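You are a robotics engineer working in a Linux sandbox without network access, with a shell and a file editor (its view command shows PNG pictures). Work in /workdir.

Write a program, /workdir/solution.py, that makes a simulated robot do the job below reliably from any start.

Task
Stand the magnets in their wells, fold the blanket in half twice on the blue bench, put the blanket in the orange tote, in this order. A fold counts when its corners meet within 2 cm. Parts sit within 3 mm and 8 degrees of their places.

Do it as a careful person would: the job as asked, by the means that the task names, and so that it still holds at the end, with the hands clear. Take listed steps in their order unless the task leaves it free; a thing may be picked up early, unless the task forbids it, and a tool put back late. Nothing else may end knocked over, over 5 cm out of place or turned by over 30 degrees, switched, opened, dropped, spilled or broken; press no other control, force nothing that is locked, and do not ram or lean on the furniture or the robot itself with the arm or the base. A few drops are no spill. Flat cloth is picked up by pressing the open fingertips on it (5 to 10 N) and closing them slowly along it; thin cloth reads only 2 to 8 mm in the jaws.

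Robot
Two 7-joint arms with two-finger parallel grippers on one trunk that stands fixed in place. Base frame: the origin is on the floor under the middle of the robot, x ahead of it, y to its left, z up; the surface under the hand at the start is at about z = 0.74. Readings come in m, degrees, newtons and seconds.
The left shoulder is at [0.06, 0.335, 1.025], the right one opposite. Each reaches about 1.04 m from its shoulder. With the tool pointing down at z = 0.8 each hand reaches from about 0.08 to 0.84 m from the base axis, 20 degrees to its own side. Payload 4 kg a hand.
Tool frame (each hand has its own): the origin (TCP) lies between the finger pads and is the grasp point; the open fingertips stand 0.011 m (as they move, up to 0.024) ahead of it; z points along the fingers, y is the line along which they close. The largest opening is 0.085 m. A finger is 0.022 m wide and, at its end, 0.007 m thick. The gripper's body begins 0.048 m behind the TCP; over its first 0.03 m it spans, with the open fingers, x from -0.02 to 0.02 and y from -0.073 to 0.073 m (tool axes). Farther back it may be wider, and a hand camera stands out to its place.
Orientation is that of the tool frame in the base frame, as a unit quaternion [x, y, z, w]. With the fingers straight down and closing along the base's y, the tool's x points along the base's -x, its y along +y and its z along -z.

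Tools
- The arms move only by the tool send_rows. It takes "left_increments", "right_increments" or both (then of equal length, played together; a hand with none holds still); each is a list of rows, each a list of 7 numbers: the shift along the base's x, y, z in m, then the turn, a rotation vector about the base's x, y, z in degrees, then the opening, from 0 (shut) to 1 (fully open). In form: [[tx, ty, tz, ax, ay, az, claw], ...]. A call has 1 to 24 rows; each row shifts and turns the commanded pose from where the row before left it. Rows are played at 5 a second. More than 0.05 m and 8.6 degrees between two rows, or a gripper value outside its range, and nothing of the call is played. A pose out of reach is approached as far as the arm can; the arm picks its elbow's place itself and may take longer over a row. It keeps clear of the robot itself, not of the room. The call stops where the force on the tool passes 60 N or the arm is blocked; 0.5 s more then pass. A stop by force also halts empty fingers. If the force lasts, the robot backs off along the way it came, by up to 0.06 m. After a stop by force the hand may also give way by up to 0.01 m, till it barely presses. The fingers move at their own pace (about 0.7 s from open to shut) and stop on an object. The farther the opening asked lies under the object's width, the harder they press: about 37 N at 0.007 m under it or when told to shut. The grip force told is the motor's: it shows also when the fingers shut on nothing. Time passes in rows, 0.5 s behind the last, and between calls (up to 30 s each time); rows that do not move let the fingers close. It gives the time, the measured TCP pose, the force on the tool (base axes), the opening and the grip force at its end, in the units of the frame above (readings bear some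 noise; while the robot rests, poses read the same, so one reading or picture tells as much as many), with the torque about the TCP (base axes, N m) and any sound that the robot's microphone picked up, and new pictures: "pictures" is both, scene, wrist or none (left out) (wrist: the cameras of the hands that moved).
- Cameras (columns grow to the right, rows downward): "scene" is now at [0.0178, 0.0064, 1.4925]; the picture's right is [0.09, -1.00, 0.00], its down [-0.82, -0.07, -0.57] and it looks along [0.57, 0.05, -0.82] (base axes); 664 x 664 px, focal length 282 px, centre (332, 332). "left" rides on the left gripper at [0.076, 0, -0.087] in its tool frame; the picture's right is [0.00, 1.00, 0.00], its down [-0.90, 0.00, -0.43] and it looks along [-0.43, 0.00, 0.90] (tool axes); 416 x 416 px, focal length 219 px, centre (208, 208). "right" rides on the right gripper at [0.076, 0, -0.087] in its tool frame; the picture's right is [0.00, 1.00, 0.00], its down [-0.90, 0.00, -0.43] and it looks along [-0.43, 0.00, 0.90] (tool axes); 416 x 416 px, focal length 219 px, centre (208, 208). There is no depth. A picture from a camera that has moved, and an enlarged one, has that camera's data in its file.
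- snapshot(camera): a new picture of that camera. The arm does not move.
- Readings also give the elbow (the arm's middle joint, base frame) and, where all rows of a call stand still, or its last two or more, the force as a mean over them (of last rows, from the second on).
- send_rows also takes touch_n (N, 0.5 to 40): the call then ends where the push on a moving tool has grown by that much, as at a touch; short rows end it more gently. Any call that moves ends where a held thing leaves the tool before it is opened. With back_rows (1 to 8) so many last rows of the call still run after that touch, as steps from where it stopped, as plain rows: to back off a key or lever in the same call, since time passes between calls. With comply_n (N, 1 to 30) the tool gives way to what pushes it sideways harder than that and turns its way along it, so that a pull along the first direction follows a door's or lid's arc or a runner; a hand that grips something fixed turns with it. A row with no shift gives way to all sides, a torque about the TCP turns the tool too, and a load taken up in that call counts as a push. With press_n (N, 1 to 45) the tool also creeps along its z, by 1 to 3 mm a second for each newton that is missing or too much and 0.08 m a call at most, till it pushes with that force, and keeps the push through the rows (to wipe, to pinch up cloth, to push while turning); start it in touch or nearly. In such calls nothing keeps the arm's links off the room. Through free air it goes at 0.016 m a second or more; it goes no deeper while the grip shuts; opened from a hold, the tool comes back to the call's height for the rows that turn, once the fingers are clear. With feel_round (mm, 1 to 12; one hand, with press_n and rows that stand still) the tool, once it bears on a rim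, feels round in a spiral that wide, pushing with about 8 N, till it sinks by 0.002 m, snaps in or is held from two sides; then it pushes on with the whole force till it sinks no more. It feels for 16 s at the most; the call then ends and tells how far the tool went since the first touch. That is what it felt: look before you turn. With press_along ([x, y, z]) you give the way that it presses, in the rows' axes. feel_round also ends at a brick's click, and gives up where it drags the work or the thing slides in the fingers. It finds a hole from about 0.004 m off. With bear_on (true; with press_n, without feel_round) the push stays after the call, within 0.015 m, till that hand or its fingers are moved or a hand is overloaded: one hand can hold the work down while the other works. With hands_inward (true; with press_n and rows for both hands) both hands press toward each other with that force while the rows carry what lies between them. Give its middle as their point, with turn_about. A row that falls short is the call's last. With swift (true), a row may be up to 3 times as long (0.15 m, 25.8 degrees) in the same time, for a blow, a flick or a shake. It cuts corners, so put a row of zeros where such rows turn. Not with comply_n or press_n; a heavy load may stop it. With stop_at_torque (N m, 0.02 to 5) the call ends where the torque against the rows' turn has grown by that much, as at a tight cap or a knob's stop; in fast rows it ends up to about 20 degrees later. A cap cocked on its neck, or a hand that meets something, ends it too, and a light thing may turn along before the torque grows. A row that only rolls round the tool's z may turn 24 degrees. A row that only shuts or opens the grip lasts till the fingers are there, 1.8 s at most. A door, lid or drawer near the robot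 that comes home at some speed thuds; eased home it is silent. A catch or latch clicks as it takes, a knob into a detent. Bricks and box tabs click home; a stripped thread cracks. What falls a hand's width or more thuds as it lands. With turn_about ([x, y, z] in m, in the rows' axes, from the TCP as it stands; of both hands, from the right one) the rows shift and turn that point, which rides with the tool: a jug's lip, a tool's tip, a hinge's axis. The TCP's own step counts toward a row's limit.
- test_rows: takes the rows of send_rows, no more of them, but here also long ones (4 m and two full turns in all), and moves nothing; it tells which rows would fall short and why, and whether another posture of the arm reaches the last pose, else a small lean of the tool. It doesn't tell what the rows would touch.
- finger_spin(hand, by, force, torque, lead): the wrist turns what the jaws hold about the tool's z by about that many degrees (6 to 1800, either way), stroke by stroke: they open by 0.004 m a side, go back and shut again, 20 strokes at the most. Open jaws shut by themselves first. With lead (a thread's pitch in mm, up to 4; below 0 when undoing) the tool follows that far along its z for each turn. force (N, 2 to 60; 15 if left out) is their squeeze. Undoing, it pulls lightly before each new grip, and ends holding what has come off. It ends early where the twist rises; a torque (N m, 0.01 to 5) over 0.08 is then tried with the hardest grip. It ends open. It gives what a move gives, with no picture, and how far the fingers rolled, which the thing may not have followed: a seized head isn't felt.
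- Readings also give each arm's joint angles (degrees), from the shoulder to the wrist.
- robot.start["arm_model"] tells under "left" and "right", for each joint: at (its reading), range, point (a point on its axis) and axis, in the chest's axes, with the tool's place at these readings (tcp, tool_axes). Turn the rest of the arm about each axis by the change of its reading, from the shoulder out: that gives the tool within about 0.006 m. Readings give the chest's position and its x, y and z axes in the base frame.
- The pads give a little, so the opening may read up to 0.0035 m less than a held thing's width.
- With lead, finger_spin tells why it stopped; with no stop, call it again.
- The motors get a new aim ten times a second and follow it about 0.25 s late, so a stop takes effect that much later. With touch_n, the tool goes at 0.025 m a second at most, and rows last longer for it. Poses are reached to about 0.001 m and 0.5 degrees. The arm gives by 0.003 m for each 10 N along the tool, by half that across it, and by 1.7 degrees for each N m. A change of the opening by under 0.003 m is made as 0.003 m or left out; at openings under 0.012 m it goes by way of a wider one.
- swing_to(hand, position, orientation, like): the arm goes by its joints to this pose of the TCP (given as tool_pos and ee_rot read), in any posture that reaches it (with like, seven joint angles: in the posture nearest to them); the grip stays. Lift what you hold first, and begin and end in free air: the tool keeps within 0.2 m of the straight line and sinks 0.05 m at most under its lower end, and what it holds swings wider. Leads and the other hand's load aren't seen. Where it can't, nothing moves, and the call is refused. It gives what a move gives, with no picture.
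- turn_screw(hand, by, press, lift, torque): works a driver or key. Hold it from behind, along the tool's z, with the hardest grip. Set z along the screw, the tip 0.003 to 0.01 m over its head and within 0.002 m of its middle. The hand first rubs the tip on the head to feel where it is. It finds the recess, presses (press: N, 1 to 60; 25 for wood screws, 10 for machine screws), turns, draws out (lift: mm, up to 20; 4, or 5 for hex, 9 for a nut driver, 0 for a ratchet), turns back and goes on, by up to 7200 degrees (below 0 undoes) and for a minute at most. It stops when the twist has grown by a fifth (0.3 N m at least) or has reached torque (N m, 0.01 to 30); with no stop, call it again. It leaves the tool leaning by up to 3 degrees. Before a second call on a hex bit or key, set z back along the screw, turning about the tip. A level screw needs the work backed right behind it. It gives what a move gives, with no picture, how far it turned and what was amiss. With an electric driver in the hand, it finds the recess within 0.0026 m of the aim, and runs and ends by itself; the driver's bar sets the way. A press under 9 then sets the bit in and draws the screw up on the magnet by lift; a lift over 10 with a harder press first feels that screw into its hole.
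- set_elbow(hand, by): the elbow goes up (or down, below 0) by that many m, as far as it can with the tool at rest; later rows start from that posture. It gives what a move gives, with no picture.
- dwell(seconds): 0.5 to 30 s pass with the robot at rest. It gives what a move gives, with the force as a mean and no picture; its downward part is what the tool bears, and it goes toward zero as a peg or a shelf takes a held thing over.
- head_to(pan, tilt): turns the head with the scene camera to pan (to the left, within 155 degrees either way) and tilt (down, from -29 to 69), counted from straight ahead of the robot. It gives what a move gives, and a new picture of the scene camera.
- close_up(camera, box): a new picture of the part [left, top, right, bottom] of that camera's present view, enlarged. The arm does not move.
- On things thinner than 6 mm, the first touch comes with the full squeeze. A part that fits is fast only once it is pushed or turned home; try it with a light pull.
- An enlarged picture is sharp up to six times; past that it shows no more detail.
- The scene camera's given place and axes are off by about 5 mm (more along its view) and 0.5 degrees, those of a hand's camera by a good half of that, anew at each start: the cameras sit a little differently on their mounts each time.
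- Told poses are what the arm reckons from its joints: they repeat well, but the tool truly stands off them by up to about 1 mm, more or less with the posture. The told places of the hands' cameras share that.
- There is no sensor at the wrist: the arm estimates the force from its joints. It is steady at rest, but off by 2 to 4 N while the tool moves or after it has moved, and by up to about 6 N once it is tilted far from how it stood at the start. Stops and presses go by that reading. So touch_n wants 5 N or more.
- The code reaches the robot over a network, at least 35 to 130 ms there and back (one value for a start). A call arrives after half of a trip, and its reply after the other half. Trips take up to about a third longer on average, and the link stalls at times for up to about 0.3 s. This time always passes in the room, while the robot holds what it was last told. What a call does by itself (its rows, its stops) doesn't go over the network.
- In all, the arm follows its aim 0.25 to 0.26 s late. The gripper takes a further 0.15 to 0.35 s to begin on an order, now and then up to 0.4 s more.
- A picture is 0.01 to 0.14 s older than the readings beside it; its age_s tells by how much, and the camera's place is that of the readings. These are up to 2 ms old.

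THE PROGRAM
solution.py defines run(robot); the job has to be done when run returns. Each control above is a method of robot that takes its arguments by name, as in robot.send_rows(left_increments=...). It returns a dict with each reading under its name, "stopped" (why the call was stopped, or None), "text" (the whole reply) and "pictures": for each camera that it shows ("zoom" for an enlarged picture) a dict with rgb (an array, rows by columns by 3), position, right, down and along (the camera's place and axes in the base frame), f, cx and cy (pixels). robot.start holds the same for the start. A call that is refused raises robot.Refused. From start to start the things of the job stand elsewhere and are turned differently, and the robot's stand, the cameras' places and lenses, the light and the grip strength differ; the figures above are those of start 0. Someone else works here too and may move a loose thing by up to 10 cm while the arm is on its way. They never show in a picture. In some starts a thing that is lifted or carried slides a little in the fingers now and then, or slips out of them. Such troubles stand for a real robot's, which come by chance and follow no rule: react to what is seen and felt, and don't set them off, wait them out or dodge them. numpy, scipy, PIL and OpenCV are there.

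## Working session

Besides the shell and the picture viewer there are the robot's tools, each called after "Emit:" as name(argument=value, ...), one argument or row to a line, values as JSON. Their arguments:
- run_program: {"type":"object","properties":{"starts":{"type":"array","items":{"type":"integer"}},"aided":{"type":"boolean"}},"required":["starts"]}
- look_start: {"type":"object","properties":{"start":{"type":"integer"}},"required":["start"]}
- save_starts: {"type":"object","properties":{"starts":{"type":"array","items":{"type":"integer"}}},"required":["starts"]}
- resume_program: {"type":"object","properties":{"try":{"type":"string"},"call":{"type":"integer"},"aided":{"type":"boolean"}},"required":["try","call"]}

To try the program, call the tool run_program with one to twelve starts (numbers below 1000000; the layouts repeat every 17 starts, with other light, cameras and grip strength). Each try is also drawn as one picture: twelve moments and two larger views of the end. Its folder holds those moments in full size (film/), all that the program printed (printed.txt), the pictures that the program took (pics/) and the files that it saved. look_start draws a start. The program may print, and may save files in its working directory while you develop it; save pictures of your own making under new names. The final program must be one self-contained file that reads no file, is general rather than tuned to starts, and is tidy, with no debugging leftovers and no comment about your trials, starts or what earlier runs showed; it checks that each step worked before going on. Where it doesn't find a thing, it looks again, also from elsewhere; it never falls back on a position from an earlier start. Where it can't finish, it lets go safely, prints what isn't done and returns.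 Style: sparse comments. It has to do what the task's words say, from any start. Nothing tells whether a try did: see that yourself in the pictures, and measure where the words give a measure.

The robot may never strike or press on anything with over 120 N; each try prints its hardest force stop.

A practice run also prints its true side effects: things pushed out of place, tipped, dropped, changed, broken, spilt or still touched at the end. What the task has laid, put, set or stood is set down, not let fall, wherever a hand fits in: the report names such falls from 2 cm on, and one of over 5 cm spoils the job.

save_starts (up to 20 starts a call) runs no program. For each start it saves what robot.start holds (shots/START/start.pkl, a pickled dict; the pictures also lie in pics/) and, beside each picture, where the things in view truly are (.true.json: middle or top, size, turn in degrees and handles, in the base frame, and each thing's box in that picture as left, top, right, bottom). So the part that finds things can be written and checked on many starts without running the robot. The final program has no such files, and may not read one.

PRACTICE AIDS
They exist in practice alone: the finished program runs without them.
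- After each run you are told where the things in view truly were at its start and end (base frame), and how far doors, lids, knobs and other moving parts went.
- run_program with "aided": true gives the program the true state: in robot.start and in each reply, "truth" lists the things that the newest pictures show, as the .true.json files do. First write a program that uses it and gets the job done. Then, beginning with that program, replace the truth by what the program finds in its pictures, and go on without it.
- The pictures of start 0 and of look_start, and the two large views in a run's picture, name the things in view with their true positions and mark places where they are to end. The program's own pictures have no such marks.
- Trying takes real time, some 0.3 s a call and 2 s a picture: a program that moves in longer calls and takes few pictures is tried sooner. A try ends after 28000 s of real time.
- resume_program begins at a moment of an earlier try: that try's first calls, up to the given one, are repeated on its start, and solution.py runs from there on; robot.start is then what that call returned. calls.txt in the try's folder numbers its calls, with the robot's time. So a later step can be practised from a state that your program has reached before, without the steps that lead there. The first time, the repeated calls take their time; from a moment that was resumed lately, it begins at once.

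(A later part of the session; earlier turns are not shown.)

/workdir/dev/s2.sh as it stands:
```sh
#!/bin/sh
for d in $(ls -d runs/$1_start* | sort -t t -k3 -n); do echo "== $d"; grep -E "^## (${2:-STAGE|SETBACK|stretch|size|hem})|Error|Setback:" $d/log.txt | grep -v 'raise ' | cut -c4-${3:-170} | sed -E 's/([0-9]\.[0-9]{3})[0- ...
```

```bash
cd /workdir; sh dev/s2.sh 066
```

```text
== runs/066_start0
0.466 0.457 0.501 0.559 0.378 
eoutError: cap
== runs/066_start1
0.486 0.544 0.396 
STAGE rough 142.6
hem 0.355 0.051 1.27 0.016 81.189 [ 0.499 -0.105  0.74  ]
STAGE spread 177.1
size [-11.868 -10.631] [ -4.585 -15.514] [1.425 1.879 0.870 1.391 ] [5.468 1.874 6.439 1.110] [0.077, 0.492] [ 0.348   0.239  0.810  0.213  0.3
hem 0.355 0.008 0.1 0.032 -3.715 [0.342 0.064 0.74  ]
hem 0.475 0.021 0.68 0.061 87.156 [ 0.557 -0.120  0.74  ]
hem 0.355 0.012 0.83 0.007 -184.763 [0.798 0.039 0.74  ]
hem 0.475 0.015 0.54 0.046 -93.366 [0.583 0.223 0.74  ]
STAGE spread 219.6
size [-8.665 -7.588] [-5.428 -3.462] [0.695 1.713  0.840 1.349] [ 4.241 14.261  2.029  4.842] [0.095, 0.985] [ 0.813  0.239  0.347  0.235  0.81
hem 0.355 0.053 1.52 0.218 0.0 [0.346 0.038 0.74  ]
hem 0.475 0.014 0.24 0.049 90.0 [ 0.577 -0.112  0.74  ]
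hem 0.355 0.007 0.23 0.032 -180.740 [0.809 0.061 0.74  ]
hem 0.475 0.029 1.42 0.077 -90.192 [0.589 0.236 0.74  ]
STAGE spread 260.5
size [-7.209 -9.494] [-25.178   3.487] [1.052 1.188 4.962  1.699] [8.946 8.653  5.217 7.145] [0.079, 0.114] [ 0.676  0.415  0.703 -0.051  0.34
hem 0.355 0.041 0.25 0.038 -89.177 [0.510 0.417 0.74  ]
hem 0.475 0.013 0.07 0.043 -0.372 [0.352 0.184 0.74  ]
hem 0.355 0.013 0.46 0.045 89.497 [ 0.521 -0.048  0.74  ]
STAGE spread 291.4
eoutError: cap
== runs/066_start2
0.580 0.412 
STAGE rough 110.8
size [-222.722   11.688] [12.762 12.940] [ 1.059 15.076  2.425  4.573] [ 9.303  0.851 39.716 21.296] [0.151, 0.370] [0.773 0.112 0.747  0.363 0.
hem 0.355 0.04 0.43 0.06 89.727 [0.605 0.112 0.74  ]
hem 0.475 0.063 0.05 0.051 -175.201 [0.745 0.317 0.74  ]
STAGE spread 148.0
size [ -0.390 -13.460] [-2.238 -8.122] [7.908 1.863 1.203 3.718] [ 5.180  2.278  5.177 34.233] [0.148, 0.495] [0.426  0.388 0.899 0.419 0.451 
hem 0.475 0.006 0.27 0.021 -86.332 [0.664 0.402  0.74  ]
hem 0.355 0.01 0.61 0.039 2.738 [0.439 0.214 0.74  ]
hem 0.475 0.062 0.81 0.159 -266.255 [0.653 0.055 0.74  ]
SETBACK the arms would meet 152.8
hem 0.355 0.045 0.04 0.269 3.333 [0.440 0.231 0.74  ]
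SETBACK the arms would meet 163.0
hem 0.355 0.064 0.66 0.291 5.622 [0.434  0.222 0.74  ]
SETBACK the arms would meet 175.2
SETBACK got no clear view of the blanket 182.0
SETBACK got no clear view of the blanket 185.6
SETBACK got no clear view of the blanket 189.1
hem 0.355 0.042 0.83 0.504 4.945 [0.435 0.23  0.74 ]
SETBACK could not pick up the blanket 206.4
hem 0.355 0.056 0.86 0.543 89.712 [0.661 0.057  0.74  ]
SETBACK the blanket slipped out 261.3
eoutError: cap
== runs/066_start3
0.496 0.491 0.402 0.574 0.423 
STAGE rough 274.2
hem 0.355 0.045 1.09 0.014 84.730 [ 0.605 -0.014  0.74  ]
hem 0.475 -0.022 0.8 0.229 -147.077 [0.626 0.223 0.74  ]
eoutError: cap
== runs/066_start4
0.584 0.420 
STAGE rough 127.5
size [ -2.176 -23.887] [-7.534  -9.407] [1.294 1.251 2.115 0.873] [9.168 7.153 2.19   3.185] [0.095, 0.358] [ 0.532 -0.147  0.869 -0.479  0.302 -
hem 0.355 0.015 0.39 0.028 -41.423 [ 0.415 -0.283  0.74  ]
hem 0.475 0.017 0.74 0.032 46.326 [ 0.468 -0.568  0.74  ]
hem 0.355 0.025 1.22 0.065 -223.710 [ 0.748 -0.607  0.74  ]
STAGE spread 168.6
size [-46.813 -46.472] [-6.031 -4.686] [0.777 2.454 0.848  1.817] [5.837 1.874  3.203 7.559] [0.075, 1.383] [ 0.644  -0.059  0.334 -0.356  0.891
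hem 0.475 0.049 0.92 0.045 -46.856 [ 0.488 -0.211  0.74  ]
hem 0.475 0.039 0.65 0.078 -224.024 [ 0.736 -0.457  0.74  ]
hem 0.355 0.016 0.22 0.053 -133.925 [ 0.765 -0.183  0.74  ]
STAGE spread 216.5
size [-26.632 -46.514] [-4.501 -5.605] [3.662 0.786 0.698 1.571] [4.859  3.58   0.654 9.363] [0.019, 0.627] [ 0.331 -0.349  0.691 -0.081  0.54
hem 0.475 0.032 0.34 0.075 -53.401 [ 0.513 -0.217  0.74  ]
hem 0.355 0.006 0.08 0.028 36.968 [ 0.441 -0.488  0.74  ]
hem 0.475 0.04 0.52 0.017 -234.393 [ 0.723 -0.501  0.74  ]
hem 0.355 0.057 0.54 0.283 -143.591 [ 0.811 -0.254  0.74  ]
STAGE spread 254.4
size [-31.411 -34.020] [-3.384  -4.576] [0.710 0.547 0.603 1.109] [4.571 1.280 3.180 0.956] [0.089, 0.169] [ 0.622 -0.068  0.307 -0.380  0.87
hem 0.475 0.037 0.32 0.048 -45.693 [ 0.464 -0.226  0.74  ]
hem 0.355 -0.006 0.21 0.026 46.347 [ 0.438 -0.503  0.74  ]
hem 0.475 0.038 0.17 0.024 -223.609 [ 0.719 -0.469  0.74  ]
hem 0.355 0.01 0.33 0.047 -133.766 [ 0.745 -0.192  0.74  ]
eoutError: cap
== runs/066_start5
0.388 0.586 0.400 
STAGE rough 146.5
hem 0.355 0.053 0.36 0.027 88.005 [ 0.527 -0.089  0.74  ]
STAGE spread 182.3
size [ -1.750 -16.376] [  3.929 -27.831] [6.407 1.539 1.419 2.337] [ 7.219  2.688  9.018 26.833] [0.005, 0.480] [ 0.381  0.357  0.854  0.340
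hem 0.355 0.007 0.01 0.051 -0.246 [0.385 0.179  0.74  ]
hem 0.355 -0.004 0.17 0.244 -269.041 [0.564 0.008  0.74  ]
hem 0.355 0.056 1.24 0.058 -180.575 [0.850 0.190 0.74  ]
hem 0.475 0.01 0.31 0.027 -91.662 [0.619 0.346 0.74  ]
STAGE spread 220.8
size [-29.105 -42.898] [-9.152  1.122] [1.275 4.538 1.292 0.668] [ 2.206  3.504  20.435  2.148] [0.116, 1.508] [ 0.862  0.233  0.416  0.241  0.85
hem 0.355 -0.008 1.55 0.018 0.236 [0.422 0.061 0.74  ]
hem 0.355 0.032 0.32 0.055 -180.266 [0.860 0.071  0.74  ]
hem 0.475 0.035 0.68 0.023 -91.368 [0.641 0.237 0.74  ]
STAGE spread 263.9
size [-1.671 -9.585] [  6.829 -36.022] [1.260 2.446 1.183 7.657] [ 4.571 18.299 20.160  3.497] [0.119, 0.375] [ 0.745 -0.093  0.742  0.379  
hem 0.355 0.026 0.48 0.15 89.476 [ 0.579 -0.087  0.74  ]
hem 0.475 0.055 0.02 0.211 -179.795 [0.743 0.121 0.74  ]
hem 0.355 0.064 1.09 0.083 -91.476 [0.574 0.384 0.74  ]
hem 0.355 0.053 1.44 0.244 -3.132 [0.401 0.086  0.74  ]
eoutError: cap
== runs/066_start7
0.528 0.516 0.481 0.514 0.375 
STAGE rough 264.5
size [-200.834 -151.136] [-42.190 261.062] [ 1.321 10.138 10.505  8.772] [ 0.639  0.     15.920 92.550] [0.086, 0.172] [ 0.388  0.168  0.411  0
hem 0.355 0.012 1.05 0.03 -96.783 [0.510 0.142 0.74  ]
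eoutError: cap
== runs/066_start9
0.476 0.519 0.398 
STAGE rough 148.4
hem 0.475 0.025 1.81 0.044 -2.290 [ 0.293 -0.082  0.74  ]
hem 0.355 0.068 0.81 0.022 -90.599 [0.445 0.140 0.74  ]
STAGE spread 182.6
size [ -3.235 -26.528] [ -0.590 -77.997] [11.069  1.698  1.313  1.003 ] [9.707  0.746 4.836  1.265] [0.034, 0.908] [ 0.318  0.143  0.789  0.135 
hem 0.475 0.013 1.94 0.016 -90.558 [0.558 0.138 0.74  ]
hem 0.355 0.007 0.15 0.028 6.940 [ 0.348 -0.031  0.74  ]
hem 0.475 0.015 0.59 0.023 -260.998 [ 0.596 -0.168  0.74  ]
STAGE spread 221.1
size [-39.342 -21.486] [-0.831 -4.257 ] [0.160 2.053 1.098 1.161 ] [4.851 5.553 2.909  5.323] [0.116, 1.874] [ 0.755  0.168  0.319  0.172  0.755
hem 0.355 0.009 2.45 0.066 -4.969 [0.303 0.008 0.74  ]
hem 0.475 0.035 1.25 0.158 89.217 [ 0.532 -0.181  0.74  ]
hem 0.355 0.008 0.38 0.043 -180.496 [ 0.753 -0.011  0.74  ]
hem 0.475 0.038 1.51 0.02 -92.557 [0.536 0.171 0.74  ]
STAGE spread 260.3
size [-39.429 -37.168] [-2.581 -1.137] [2.474 0.722 0.717  0.705] [1.791 2.393  3.253 0.214] [0.051, 0.116] [ 0.344  0.152  0.779  0.149  0.341
hem 0.355 0.005 0.14 0.028 -0.737 [ 0.344 -0.021  0.74  ]
hem 0.475 0.04 0.09 0.021 88.222 [ 0.560 -0.203  0.74  ]
hem 0.355 -0.011 0.1 0.002 -180.704 [ 0.779 -0.027  0.74  ]
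hem 0.475 0.04 0.14 0.024 -89.604 [0.564 0.154 0.74  ]
eoutError: cap
== runs/066_start12
0.435 0.536 0.399 
STAGE rough 150.8
size [ -1.541 -23.802] [ -2.952 -14.664] [0.760 1.448 2.858 1.395] [10.286  6.215  4.061  3.916] [0.113, 0.314] [ 0.664 -0.133   0.691  0.339  0.
hem 0.475 0.054 0.79 0.269 -5.730 [0.329  0.121 0.74  ]
hem 0.355 0.003 0.48 0.044 83.875 [ 0.482 -0.106  0.74  ]
hem 0.475 0.008 0.07 0.047 -183.128 [0.670 0.108  0.74  ]
hem 0.355 0.011 1.14 0.043 -93.996 [0.511 0.353 0.74  ]
STAGE spread 187.7
size [-24.302  -6.763] [ -3.299 -18.67  ] [1.023 0.923 3.453  2.908] [1.710 1.138 8.39   7.381] [0.048, 0.237] [ 0.696  0.400  0.666 -0.049  0.3
hem 0.475 0.008 0.02 0.03 -2.025 [0.347 0.197 0.74 ]
hem 0.355 0.019 1.04 0.031 87.188 [ 0.506 -0.044  0.74  ]
hem 0.475 0.023 1.17 0.022 -183.422 [0.688 0.173  0.74  ]
hem 0.355 0.007 0.16 0.017 -95.194 [0.528 0.414 0.74  ]
STAGE spread 226.4
size [-7.665 -4.526 ] [-38.106 -37.804] [1.395 1.482 1.018 1.181 ] [1.471  0.791 3.277 1.731] [0.030, 0.079] [ 0.698 -0.122  0.697  0.345  0.3
hem 0.475 0.005 0.03 0.021 0.366 [0.383 0.114 0.74 ]
hem 0.355 0.041 0.09 0.036 90.0 [ 0.541 -0.120  0.74  ]
hem 0.475 0.008 0.27 0.02 -179.815 [0.697 0.112 0.74  ]
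hem 0.355 0.04 0.21 0.011 -90.545 [0.539  0.347 0.74  ]
STAGE spread 260.7
hem 0.475 -0.016 1.38 0.006 0.175 [0.367 0.130 0.74  ]
hem 0.475 0.008 0.08 0.028 -180.368 [0.644 0.129 0.74 ]
eoutError: cap
== runs/066_start13
0.468 0.469 0.453 0.457 0.537 0.432 
STAGE rough 253.6
size [25.366 -4.977] [   9.393 -354.642] [ 0.942 21.142  5.569  1.324] [41.056  9.784  4.690  9.797] [0.209, 0.417] [0.794 0.136 0.468 0.516 
hem 0.355 0.04 0.85 0.043 -255.103 [0.598 0.088 0.74  ]
STAGE spread 289.0
size [ -8.570 -10.186] [  6.283  -30.034] [0.991 2.328 1.306 5.118] [ 7.804  2.131  8.747 10.527] [0.005, 0.661] [ 0.444  0.335  0.910  0.323 
hem 0.355 0.005 0.02 0.042 0.737 [0.452 0.156 0.74  ]
hem 0.355 0.044 0.99 0.045 -179.723 [0.911 0.165 0.74  ]
hem 0.475 0.014 0.72 0.041 -91.306 [0.680 0.325 0.74  ]
eoutError: cap
== runs/066_start14
0.585 0.507 0.379 
STAGE rough 174.1
hem 0.475 0.064 1.38 0.028 1.463 [0.418 0.170 0.74  ]
hem 0.355 0.011 0.52 0.016 -269.749 [ 0.595 -0.034   0.74  ]
hem 0.355 -0.01 0.02 0.075 -175.998 [0.754 0.149  0.74  ]
STAGE spread 212.8
hem 0.475 0.051 0.09 0.026 0.0 [0.564 0.154 0.74  ]
hem 0.355 0.008 0.24 0.027 -269.007 [ 0.737 -0.054  0.74  ]
hem 0.355 -0.022 0.83 0.059 -177.035 [0.901 0.136 0.74  ]
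STAGE spread 252.3
size [ -0.777 -43.054] [-10.170  -6.091] [4.789 1.726 0.704  1.274] [4.3    7.810 5.607 5.004] [0.013, 0.668] [0.443 0.399  0.917 0.394 0.439 0
hem 0.355 0.011 0.03 0.027 0.0 [0.446 0.224 0.74  ]
hem 0.475 0.047 0.01 0.028 88.593 [0.660 0.047 0.74  ]
hem 0.355 0.004 0.83 0.023 -185.880 [0.891 0.216 0.74  ]
hem 0.475 0.011 0.62 0.021 -90.556 [0.678 0.393 0.74  ]
SETBACK the arms would meet 263.0
size [ -0.077 -43.220] [-9.702 -6.235] [5.354 1.677 0.757 0.858] [4.178 9.047 5.712 2.992] [0.013, 0.796] [0.444 0.397 0.919 0.393 0.441  0.
hem 0.355 0.011 0.03 0.036 -0.250 [0.447 0.224 0.74  ]
hem 0.475 0.049 0.03 0.032 88.386 [0.659 0.046 0.74  ]
hem 0.355 0.002 0.91 0.023 -186.098 [0.891 0.216  0.74  ]
hem 0.475 0.013 0.69 0.033 -90.558 [0.679 0.393 0.74  ]
SETBACK the arms would meet 273.7
size [ -0.780 -43.632] [-10.034  -6.348 ] [5.203 1.712 0.741 0.851] [4.117 7.99   5.657 2.964] [0.005, 0.781] [0.443 0.397 0.918  0.393 0.441  
hem 0.355 0.01 0.01 0.028 -0.249 [0.447 0.223 0.74  ]
hem 0.475 0.049 0.02 0.028 88.588 [0.659 0.045 0.74  ]
hem 0.355 0.002 0.95 0.018 -186.098 [0.891 0.216 0.74  ]
hem 0.475 0.013 0.67 0.036 -90.558 [0.679 0.393 0.74  ]
eoutError: cap
== runs/066_start15
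0.563 0.423 
STAGE rough 110.0
size [-98.725   6.468] [-19.582  10.724 ] [ 1.489  0.691  3.500 11.292 ] [ 8.188  1.004 15.949 22.896] [0.307, 0.899] [ 0.755 -0.122  0.768  0.25
hem 0.355 0.045 1.2 0.017 85.835 [ 0.593 -0.108   0.74  ]
STAGE spread 144.3
size [-13.499   -5.484] [ -2.084 -15.775] [3.037 1.560 1.254 1.221] [ 5.297  4.734   4.893 14.250] [0.013, 0.597] [ 0.439  0.312  0.901  0.314 
hem 0.355 0.007 0.03 0.039 -0.246 [0.445 0.137 0.74  ]
hem 0.475 0.025 1.29 0.177 -268.281 [ 0.670 -0.029  0.74  ]
hem 0.355 0.058 0.87 0.194 -180.0 [0.910 0.158 0.74  ]
hem 0.475 0.011 0.47 0.031 -90.556 [0.678 0.309 0.74  ]
SETBACK the arms would meet 155.3
size [-13.450  -5.964] [ -2.141 -16.335] [3.220 1.589 1.049 1.310] [ 5.884  4.358   4.163 13.437] [0.004, 0.526] [ 0.439  0.312  0.901   0.313
hem 0.355 0.004 0.01 0.021 -0.244 [0.446 0.136 0.74  ]
hem 0.475 0.025 1.18 0.155 -268.090 [ 0.671 -0.031  0.74  ]
hem 0.355 0.058 0.83 0.189 -180.289 [0.910 0.156 0.74  ]
hem 0.475 0.011 0.41 0.046 -90.927 [0.679 0.308 0.74  ]
SETBACK the arms would meet 165.2
size [-14.213  -5.262] [ -2.303 -15.734] [2.611 1.721 1.127 1.227] [ 4.264  4.393  4.549 14.337] [0.007, 0.562] [ 0.440  0.312  0.901  0.314
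hem 0.355 0.004 0.02 0.027 0.244 [0.446 0.136 0.74  ]
hem 0.475 0.026 1.19 0.176 -267.893 [ 0.671 -0.031  0.74  ]
hem 0.355 0.058 0.81 0.202 -180.0 [0.910 0.158 0.74  ]
hem 0.475 0.01 0.52 0.022 -90.554 [0.678 0.309 0.74  ]
SETBACK the arms would meet 175.4
size [-14.282  -5.406] [ -2.206 -15.917] [2.661 1.824 1.088 1.201] [ 5.350  4.391   3.938 14.087] [0.009, 0.544] [ 0.440  0.312  0.901  0.314 
hem 0.355 0.006 0.02 0.028 0.0 [0.446 0.136 0.74  ]
hem 0.355 -0.004 0.02 0.245 -268.561 [ 0.625 -0.033  0.74  ]
hem 0.475 0.01 0.46 0.023 -90.554 [0.678 0.309 0.74  ]
0.487 0.559 
eoutError: cap
```

```bash
cd /workdir && wc -l dev/*.py && cat dev/core.py
```

```text
    47 dev/base0.py
   105 dev/base1.py
    23 dev/bench_truth.py
    21 dev/chk3.py
    20 dev/chk_plan.py
    31 dev/chk_plan2.py
   670 dev/cloth.py
   423 dev/cloth_old.py
   583 dev/cloth_v10.py
   580 dev/cloth_v2.py
   594 dev/cloth_v3.py
   573 dev/cloth_v4.py
   550 dev/cloth_v5.py
   544 dev/cloth_v6.py
   569 dev/cloth_v7.py
   586 dev/cloth_v8.py
   526 dev/cloth_v9.py
   512 dev/core.py
   323 dev/core_v2.py
   451 dev/core_v3.py
   478 dev/core_v4.py
    39 dev/dbg.py
    30 dev/e1.py
    26 dev/e2.py
    56 dev/e3.py
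    39 dev/e4.py
    36 dev/e5.py
    44 dev/e6.py
    10 dev/hang.py
   231 dev/magnets.py
    13 dev/mont.py
    11 dev/odd.py
    22 dev/off.py
    13 dev/pics.py
    20 dev/resume.py
   138 dev/room.py
   141 dev/room_v1.py
    16 dev/t1.py
    38 dev/t10.py
    43 dev/t11.py
    15 dev/t12.py
    12 dev/t13.py
    45 dev/t14.py
    37 dev/t15.py
    39 dev/t16.py
    32 dev/t17.py
    26 dev/t18.py
    43 dev/t19.py
    18 dev/t2.py
    13 dev/t20.py
    54 dev/t21.py
    61 dev/t22.py
    58 dev/t23.py
    55 dev/t24.py
    57 dev/t25.py
    43 dev/t26.py
    56 dev/t27.py
    19 dev/t28.py
    36 dev/t29.py
    14 dev/t3.py
    46 dev/t4.py
    25 dev/t5.py
    41 dev/t6.py
    57 dev/t7.py
    27 dev/t8.py
    26 dev/t9.py
 10130 total
"""Stand the magnets in their wells, fold the blanket twice, and lay it in the tote."""
import collections
import contextlib
import itertools
import math

import cv2
import numpy as np
from scipy import ndimage, optimize
from scipy.spatial.transform import Rotation

HANDS = ('left', 'right')
SIDE = {'left': 1, 'right': -1}
OTHER = {'left': 'right', 'right': 'left'}
UP = np.array([0.0, 0.0, 1.0])

SHOULDER = {h: np.array([0.06, 0.335 * SIDE[h], 1.025]) for h in HANDS}
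UPPER_ARM, FOREARM, WRIST_TO_TIP = 0.421, 0.314, 0.333
TIP = 0.024
STROKE = 0.085
TOP = 0.74
BENCH_TINT = np.array([0.75, 0.91, 1.0])


class Setback(Exception):
    """A step did not work out."""


# ---------------------------------------------------------------- geometry
# A pose is [x, y, z, heading, tilt, bank]: the place of the shut fingertips, the way the hand's
# camera faces, and how far the fingers point from straight down to that way and to its right.

def norm(v):
    return np.linalg.norm(v, axis=-1)


def unit(v):
    return v / norm(v)[..., None]


def way(degrees):
    a = np.radians(degrees)
    return np.stack([np.cos(a), np.sin(a), np.zeros_like(a)], -1)


def heading(v):
    return np.degrees(np.arctan2(v[..., 1], v[..., 0]))


def wrap(degrees):
    return (degrees + 180) % 360 - 180


def at(p, z):
    q = np.array(p, float)
    q[..., 2] = z
    return q


class Frame:
    """A place and a way on the bench top; several at once if they are arrays."""

    def __init__(self, origin, az):
        self.origin, self.az = origin, np.asarray(az, float)
        self.ahead, self.left = way(az), way(az + 90)

    def __call__(self, ahead, left=0.0, up=0.0):
        return self.origin + ahead * self.ahead + left * self.left + up * UP

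    def __getitem__(self, index):
        return Frame(self.origin[index], self.az[index])

    def shifted(self, ahead, up=0.0):
        return Frame(self(ahead, 0, up), self.az)

    def turned(self, by):
        return Frame(self.origin, self.az + by)

    def box(self, length, width):
        return np.array([self(a * length / 2, s * width / 2) for a in (-1, -0.5, 0, 0.5, 1) for s in (-1, -0.5, 0, 0.5, 1)])

    def local(self, points):
        d = points[..., :3] - self.origin
        return d @ self.ahead, d @ self.left


def grid(centre, radius, cell):
    ticks = np.arange(-radius, radius, cell)
    return centre + np.stack([*np.meshgrid(ticks, ticks, indexing='ij'), np.zeros((len(ticks),) * 2)], -1)


def pose(p, az, tilt, bank=0):
    p = np.asarray(p, float)
    return np.stack(np.broadcast_arrays(p[..., 0], p[..., 1], p[..., 2], az, tilt, bank), -1)


def moved(q, by):
    return q + np.concatenate([by, np.zeros_like(by)], -1)


def axes(q):
    t, b = np.radians(q[..., 4:5]), np.radians(q[..., 5:6])
    f, down = way(q[..., 3]), way(q[..., 3] - 90) * np.sin(b) - UP * np.cos(b)
    x, z = f * np.cos(t) - down * np.sin(t), f * np.sin(t) + down * np.cos(t)
    return x, np.cross(z, x), z


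def rotation(q):
    return Rotation.from_matrix(np.stack(axes(q), -1))


def outward(hand, p):
    return heading(p[..., :3] - SHOULDER[hand])


def joints(hand, q):
    """Wrist and raised elbow for a pose."""
    wrist = q[..., :3] - WRIST_TO_TIP * axes(q)[2]
    span = norm(wrist - SHOULDER[hand])[..., None]
    along = (wrist - SHOULDER[hand]) / span
    foot = np.clip((UPPER_ARM ** 2 - FOREARM ** 2 + span ** 2) / (2 * span), 0, UPPER_ARM)
    lift = unit(UP - along[..., 2:] * along)
    return wrist, SHOULDER[hand] + foot * along + np.sqrt(UPPER_ARM ** 2 - foot ** 2) * lift


def posture(hand, q):
    """Rough joint angles for a pose, with the elbow up."""
    wrist, elbow = joints(hand, q)
    az = outward(hand, wrist)
    upper, fore, tool = (math.degrees(math.atan2(v @ way(az), v[2])) % 360
                         for v in (elbow - SHOULDER[hand], wrist - elbow, axes(q)[2]))
    roll = SIDE[hand] * (az - heading(axes(q)[1]) - 90)
    return [float(wrap(a)) for a in (-SIDE[hand] * az, upper, 0, fore - upper, 0, max(wrap(tool - fore), 10), roll)]


def strain(hand, q):
    """0 where the arm is at ease, 1 near the end of a joint's range."""
    wrist, elbow = joints(hand, q)
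    span = norm(wrist - SHOULDER[hand])
    bend = np.degrees(np.arccos(np.clip((unit(wrist - elbow) * axes(q)[2]).sum(-1), -1, 1)))
    turn = np.abs(wrap(q[..., 3] - outward(hand, wrist)))
    lead = ((elbow - SHOULDER[hand]) * way(outward(hand, wrist))).sum(-1)
    parts = [(span - 0.63) / 0.09, (span - 0.7) / 0.01, (0.36 - span) / 0.09, (0.3 - span) / 0.02,
             (bend - 85) / 40, (bend - 108) / 5, (turn - 100) / 50, (0.06 - lead) / 0.08]
    return sum(np.maximum(p, 0) ** 2 for p in parts)


def straightness(hand, q):
    """Grows as the wrist nears its straight posture, where it may flip over."""
    wrist, elbow = joints(hand, q)
    out = way(outward(hand, wrist))
    fore, tool = (np.degrees(np.arctan2((v * out).sum(-1), -v[..., 2])) for v in (wrist - elbow, axes(q)[2]))
    return (np.maximum(20 - (fore - tool), 0) / 50) ** 2


def choices(hand, p, az=None, tilt=25, tilts=(0, 40), swing=0, roll=0):
    """Poses at each point p round the wished heading and tilt, and their costs."""
    p = np.asarray(p, float)
    az = outward(hand, p) if az is None else np.broadcast_to(az, p.shape[:-1])
    grid = np.meshgrid(np.arange(-swing, swing + 1, 15), np.arange(tilts[0], tilts[1] + 1, 10 if roll else 5),
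                       np.arange(-roll, roll + 1, 15))
    turns, leans, rolls = (a.ravel() for a in grid)
    q = pose(p[..., None, :], az[..., None] + turns, leans, rolls)
    return q, strain(hand, q) + straightness(hand, q) + (turns / 150) ** 2 + ((leans - tilt) / 80) ** 2 + (rolls / 45) ** 2


def pick(poses, index):
    return np.take_along_axis(poses, index[..., None, None], -2)[..., 0, :]


def easiest(hand, p, *wishes, **freedom):
    """The least strained of the choices, and its cost."""
    q, cost = choices(hand, p, *wishes, **freedom)
    return pick(q, cost.argmin(-1)), cost.min(-1)


def resting(hand, focus):
    """A pose out of the way of work at a point."""
    p = SHOULDER[hand] + 0.5 * way(outward(hand, focus) + SIDE[hand] * 40)
    return pose(at(p, 1.06), outward(hand, p), 25)


def screened(across, down):
    """How far bearings from a hand's camera lie outside its picture, and how far behind its open fingers."""
    outside = np.maximum(np.maximum(abs(across), -down) - 0.87, down - 0.56)
    return np.maximum(outside, 0), np.clip(np.minimum(down - 0.1, abs(across) - 0.28), 0, 0.1)


def sightings(hand, points):
    """Poses from which the hand's camera shows some points closely and steeply, and their costs."""
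    centre = points.mean(0)
    ups, backs, turns, leans = (a.ravel() for a in np.meshgrid(
        np.arange(0.15, 0.47, 0.035), np.arange(-0.04, 0.29, 0.04), np.arange(-45, 46, 15), np.arange(0, 61, 6)))
    az = outward(hand, centre) + turns
    q = pose(centre + ups[:, None] * UP - backs[:, None] * way(az), az, leans)
    x, y, z = axes(q)
    rays = points[:, None] - (q[:, :3] + 0.076 * x - 0.111 * z)
    depth, across, down = ((rays * axis).sum(-1) for axis in (0.9 * z - 0.43 * x, y, -0.9 * x - 0.43 * z))
    outside, shaded = screened(across / np.maximum(depth, 0.01), down / np.maximum(depth, 0.01))
    blur = (rays ** 2).sum(-1) / -rays[..., 2]
    return q, (strain(hand, q) + straightness(hand, q) + (turns / 120) ** 2
               + 30 * outside.max(0) + 8 * shaded.max(0) + 20 * shaded.mean(0) + 3 * blur.max(0))


def in_reach(hand, q):
    """The pose, drawn back toward the shoulder if it is too far out."""
    wrist = joints(hand, q)[0]
    return moved(q, -max(norm(wrist - SHOULDER[hand]) - 0.7, 0) * way(outward(hand, wrist)))


HAND_BALLS = np.array([  # tool x, tool y, distance behind the tips, radius
    [0, 0, 0.02, 0.022], [0, 0.04, 0.075, 0.03], [0, -0.04, 0.075, 0.03], [0, 0, 0.13, 0.045],
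    [0.076, 0, 0.125, 0.03], [0.06, 0, 0.175, 0.045], [0, 0, 0.2, 0.045], [0, 0, 0.27, 0.045], [0, 0, 0.333, 0.055]])
RADII = np.r_[HAND_BALLS[:, 3], np.full(7, 0.055)]


def balls(hand, q):
    x, y, z = (a[..., None, :] for a in axes(q))
    wrist, elbow = (a[..., None, :] for a in joints(hand, q))
    s = np.array([0.25, 0.5, 0.75, 1.0])[:, None]
    b = HAND_BALLS
    return np.concatenate([q[..., None, :3] + b[:, :1] * x + b[:, 1:2] * y - b[:, 2:3] * z,
                           wrist + s * (elbow - wrist), elbow + s[:3] * (SHOULDER[hand] - elbow)], -2)


def clearance(poses):
    """Free space between the two arms."""
    a, b = (balls(h, poses[h]) for h in HANDS)
    squares = (a * a).sum(-1)[..., :, None] + (b * b).sum(-1)[..., None, :] - 2 * a @ b.swapaxes(-1, -2)
    return (np.sqrt(abs(squares)) - (RADII[:, None] + RADII)).min((-1, -2))


# ---------------------------------------------------------------- pictures

Patch = collections.namedtuple('Patch', 'middle radius roundness points')


def rings(mask):
    """The outlines of a mask's patches as (column, row), largest first."""
    found = cv2.findContours(mask.astype(np.uint8), cv2.RETR_EXTERNAL, cv2.CHAIN_APPROX_NONE)[0]
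    return [ring[:, 0] for ring in sorted(found, key=cv2.contourArea, reverse=True)]


def filled(ring, like):
    return cv2.fillPoly(np.zeros(like.shape, np.uint8), [ring], 1) > 0


class View:
    def __init__(self, picture, gain=1.0, shift=(0, 0, 0)):
        self.rgb = np.asarray(picture['rgb'])
        self.axes = np.array([picture['right'], picture['down'], picture['along']], float)
        self.place = np.asarray(picture['position'], float) + shift @ self.axes
        self.f = picture['f']
        self.centre = np.array([picture['cx'], picture['cy']]) - 0.5
        soft = cv2.GaussianBlur(self.rgb.astype(np.float32), (0, 0), 0.8) * gain + 2
        self.r, self.g, self.b = np.moveaxis(soft, -1, 0)

    def pixel(self, points):
        d = (points - self.place) @ self.axes.T
        return self.centre + self.f * d[..., :2] / np.maximum(d[..., 2:], 1e-3)

    def shows(self, points, border=6):
        px = self.pixel(points)
        return ((px > border) & (px < self.rgb.shape[0] - border)).all(-1)

    def unscreened(self, points):
        """Whether a hand's camera sees points past the fingers."""
        across, down = np.moveaxis((self.pixel(points) - self.centre) / self.f, -1, 0)
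        return sum(screened(across, down)) < 0.03

    def ray(self, pixels):
        d = (np.asarray(pixels, float) - self.centre) / self.f
        return d @ self.axes[:2] + self.axes[2]

    def ground(self, pixels, z=TOP):
        ray = self.ray(pixels)
        return self.place + ray * (z - self.place[2]) / np.minimum(ray[..., 2:], -0.05)

    def sample(self, image, points, outside=0.0):
        px = self.pixel(points)
        return ndimage.map_coordinates(image.astype(np.float32), [px[..., 1], px[..., 0]], order=1, cval=outside)

    def yellow(self):
        return (self.b < 0.8 * self.g) & (self.g > 0.68 * self.r) & (self.g < 0.99 * self.r) & (self.r > 35)

    def orange(self):
        return (self.g < 0.68 * self.r) & (self.b < 0.9 * self.g) & (self.r > 60)

    def pale_blue(self):
        tinted = (self.r < 0.84 * self.b) & (self.g > 0.83 * self.b) & (self.g < 0.99 * self.b) & (self.g > 65)
        return tinted & (self.g > 0.68 * np.median(self.g[tinted])) if tinted.any() else tinted

    def deep_blue(self):
        return (self.r < 0.6 * self.b) & (self.g < 0.78 * self.b) & (self.b > 45)

    def patches(self, mask, z):
        """The patches of a mask, laid onto a level."""
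        labels, _ = ndimage.label(mask)
        for pixels in ndimage.value_indices(labels, ignore_value=0).values():
            points = self.ground(np.stack(pixels[::-1], -1), z)
            areas = ((points - self.place) @ self.axes[2]) ** 3 / (self.f ** 2 * (self.place[2] - z))
            middle = np.average(points, 0, areas)
            radius = math.sqrt(abs(areas.sum()) / math.pi)
            yield Patch(middle, radius, radius / max(norm(points - middle).max(), radius), points)

    def white_balance(self):
        """Gains that give the bench, the bluest wide surface, its true tint."""
        lit = np.stack([self.r, self.g, self.b], -1)[(self.g > 60) & (self.b < 250)]
        tint = lit[:, 0] / lit[:, 2]
        gain = BENCH_TINT / np.median(lit[tint < 1.08 * np.percentile(tint, 4)], 0)
        return gain / gain[1]

    def mount_error(self, tcp, turn, gap):
        """How far the camera sits off its told place, from the open fingers' outline; None if that is not clear."""
        pads = tcp + turn.apply([[x, s * gap / 2, z] for s in (-1, 1)
                                 for x, z in ((0.011, 0.011), (-0.011, 0.011), (-0.011, -0.02))])
        px = self.pixel(pads).reshape(2, 3, 2)
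        rows = np.arange(int(px[0, 0, 1]) + 14, int(px[0, 1, 1]) + 26)
        edges = []
        for (column, _), s in zip(px[:, 1], (-1, 1)):
            columns = int(column) + s * np.arange(-14, 28)
            strip = self.rgb[rows[:, None], columns].sum(-1).astype(float)
            level = (strip[:, :4].mean(1) + np.percentile(strip, 15, axis=1)) / 2
            first = np.maximum((strip < level[:, None]).argmax(1), 1)
            light, dark = (strip[np.arange(len(rows)), first + k] for k in (-1, 0))
            edges.append(columns[first] - s * (level - dark) / np.maximum(light - dark, 1))

        def misfit(shift):
            outline = self.pixel(pads - shift @ self.axes).reshape(2, 3, 2)
            return np.concatenate([np.interp(rows, p[:, 1], p[:, 0]) - e for p, e in zip(outline, edges)])

        fit = optimize.least_squares(misfit, np.zeros(3), x_scale=0.001, loss='cauchy', f_scale=0.5)
        return fit.x if np.percentile(abs(fit.fun), 90) < 0.8 else None


# ---------------------------------------------------------------- motion

class Arms:
    def __init__(self, robot):
        self.robot = robot
        self.now = robot.start
        self.claw = {h: 1.0 for h in HANDS}
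        self.gain, self.shift = {}, {}
        scene = View(robot.start['pictures']['scene'])
        self.focus = scene.ground(scene.centre)

    def call(self, name, **arguments):
        try:
            reply = getattr(self.robot, name)(**arguments)
        except self.robot.Refused as refusal:
            raise Setback(f'{name} was refused: {refusal}') from refusal
        if 'left_tool_pos' in reply:
            self.now = reply
        return reply

    def look(self, camera, reply=None):
        """A camera's view, from a reply if it holds one; the camera is calibrated as soon as a view allows it."""
        if not reply or camera not in reply['pictures']:
            reply = self.call('snapshot', camera=camera)
        picture = reply['pictures'][camera]
        if camera not in self.gain:
            self.gain[camera] = View(picture).white_balance()
        if camera in HANDS and camera not in self.shift and reply is self.now and self.gap(camera) > STROKE - 0.0005:
            shift = View(picture).mount_error(self.now[camera + '_tool_pos'], self.turned(camera), self.gap(camera))
            print('shift', camera, shift, self.gain[camera])
            if shift is not None:
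                self.shift[camera] = shift
        return View(picture, self.gain[camera], self.shift.get(camera, (0, 0, 0)))

    def gap(self, hand):
        return self.now[hand + '_finger_gap']

    def holds(self, hand):
        return self.claw[hand] == 0 and self.gap(hand) > 0.001

    def turned(self, hand):
        return Rotation.from_quat(self.now[hand + '_ee_rot'])

    def tip(self, hand):
        return np.array(self.now[hand + '_tool_pos']) + self.turned(hand).apply([0, 0, TIP])

    def pose(self, hand):
        x, y, z = self.turned(hand).as_matrix().T
        az = heading(y) + 90
        tilt = math.degrees(math.atan2(z @ way(az), x @ way(az)))
        return pose(self.tip(hand), wrap(az), tilt, math.degrees(math.asin(y[2])))

    def play(self, rows, pictures='none', **options):
        count = len(next(iter(rows.values())))
        for i in range(0, count, 24):
            part = {h + '_increments': np.asarray(r[i:i + 24], float).tolist() for h, r in rows.items()}
            reply = self.call('send_rows', pictures=pictures if i + 24 >= count else 'none', **part, **options)
            if reply['stopped']:
                break
        return reply

    def route(self, ways, step=0.045, ease=False):
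        """Poses of both hands, row by row, along the given waypoints."""
        knots = {}
        for h, points in ways.items():
            k = np.array([self.pose(h), *points])
            out = outward(h, k)
            k[:, 3] = out + wrap(k[:, 3] - out)
            knots[h] = k
        legs = [np.diff(k, axis=0) for k in knots.values()]
        length = np.max([np.maximum(norm(d[:, :3]) / step, norm(d[:, 3:]) / 7.5) for d in legs], 0)
        marks = np.r_[0, np.cumsum(length + 1e-6)]
        pace = np.ones(math.ceil(marks[-1]))
        if ease and len(pace) > 1:
            pace = np.r_[0.25, 0.6, pace[1:], 0.6, 0.25]
        times = np.r_[0, np.cumsum(pace)] / pace.sum() * marks[-1]
        return {h: np.stack([np.interp(times, marks, k[:, i]) for i in range(6)], 1) for h, k in knots.items()}

    def room(self, track):
        """Free space between the arms at each row of a route."""
        return clearance({h: track.get(h, self.pose(h)) for h in HANDS})

    def glide(self, ways, step=0.045, rest=0, ease=True, pictures='none', **options):
        """Moves the hands together through their waypoints, and checks that they got there."""
        track = self.route(ways, step, ease)
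        room = self.room(track)
        if room[1:].min() < min(0.0, room[0] - 0.003):
            raise Setback('the arms would meet')
        rows = {}
        for h, q in track.items():
            turn = Rotation.concatenate([self.turned(h), rotation(q[1:])])
            place = q[:, :3] - turn.apply([0, 0, TIP])
            steps = np.c_[np.diff(place, axis=0), (turn[1:] * turn[:-1].inv()).as_rotvec(degrees=True)]
            steps[:, 3:] /= np.maximum(norm(steps[:, 3:]) / 8.5, 1)[:, None]
            steps = np.r_[steps, np.zeros((rest, 6))]
            rows[h] = np.c_[steps, np.full(len(steps), self.claw[h])]
        reply = self.play(rows, pictures, **options)
        if not options and any(norm(self.tip(h) - q[-1, :3]) > 0.02 for h, q in track.items()):
            raise Setback('a hand did not get to its place')
        return reply

    def go(self, hand, *points, **options):
        return self.glide({hand: points}, **options)

    def view_from(self, hand, *points, rest=0):
        return self.look(hand, self.go(hand, *points, rest=rest, pictures='wrist'))

    def swing(self, hand, q):
        """Goes by the joints, to a posture with the elbow up and the wrist mid-range."""
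        turn = rotation(q)
        self.call('swing_to', hand=hand, position=(q[:3] - turn.apply([0, 0, TIP])).tolist(),
                  orientation=turn.as_quat().tolist(), like=posture(hand, q))
        if norm(self.tip(hand) - q[:3]) > 0.02:
            raise Setback('a hand did not get to its place')

    def at_ease(self, hand):
        angles = self.now[hand + '_joint angles']
        sag = norm(self.now[hand + '_elbow'] - joints(hand, self.pose(hand))[1])
        return sag < 0.12 and angles[5] > 0 and max(abs(angles[2]), abs(angles[4])) < 80

    def grip(self, hands, opening):
        for h in hands:
            self.claw[h] = min(opening / STROKE, 1.0)
        self.play({h: [[0] * 6 + [self.claw[h]]] for h in hands})

    def rest_pose(self, hand):
        return resting(hand, self.focus)

    def rise(self, *hands, z=0.88):
        low = {h: [in_reach(h, at(self.pose(h), z))] for h in hands if self.tip(h)[2] < z - 0.01}
        if low:
            self.glide(low)

    def withdraw(self, hand):
        """One hand opens and goes to its rest."""
        if self.claw[hand] < 1:
            self.grip([hand], STROKE)
        self.rise(hand, z=0.92)
        if not self.at_ease(hand):
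            self.swing(hand, self.rest_pose(hand))
        elif norm(self.tip(hand) - self.rest_pose(hand)[:3]) > 0.01:
            self.go(hand, self.rest_pose(hand))

    def reach(self, goals, pictures='none'):
        """Takes the open hands to their poses or else their rests; by way of these if they are in each other's way."""
        for h in HANDS:
            self.claw[h] = 1.0
        goals = {h: goals.get(h, self.rest_pose(h)) for h in HANDS}
        cramped = [h for h in HANDS if not self.at_ease(h)]
        direct = self.room(self.route({h: [goals[h]] for h in HANDS}))
        if cramped or direct.min() < min(0.04, direct[0] - 0.005, direct[-1] - 0.005):
            self.rise(*HANDS)
            for h in sorted(HANDS, key=lambda h: -self.room(self.route({h: [self.rest_pose(h)]})).min()):
                (self.swing if h in cramped else self.go)(h, self.rest_pose(h))
        moving = [h for h in HANDS if norm(self.tip(h) - goals[h][:3]) > 0.005 or self.gap(h) < STROKE - 0.003
                  or (self.turned(h).inv() * rotation(goals[h])).magnitude() > 0.03]
        return self.glide({h: [goals[h]] for h in moving or HANDS}, pictures=pictures)

    def view_at(self, hand, q):
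        return self.look(hand, self.reach({hand: q}, 'wrist'))

    def overlook(self, points):
        """A view of some points from above, by the hand that gets it more easily."""
        options = []
        for h in HANDS:
            q, cost = sightings(h, points)
            q, cost = q[cost.argsort()[:200]], np.sort(cost)[:200]
            cost += 5 * (clearance({h: q, OTHER[h]: self.rest_pose(OTHER[h])}) < 0.06)
            options.append((cost.min(), h, q[cost.argmin()]))
        self.rise(*HANDS, z=TOP + 0.08)
        return self.view_at(*min(options)[1:])


def nearer(point):
    """The hand that gets to a point more easily."""
    return min(HANDS, key=lambda h: easiest(h, point, tilts=(0, 40 + 100 * (point[2] - TOP)))[1]
               + 0.2 * norm(point - SHOULDER[h]))
```

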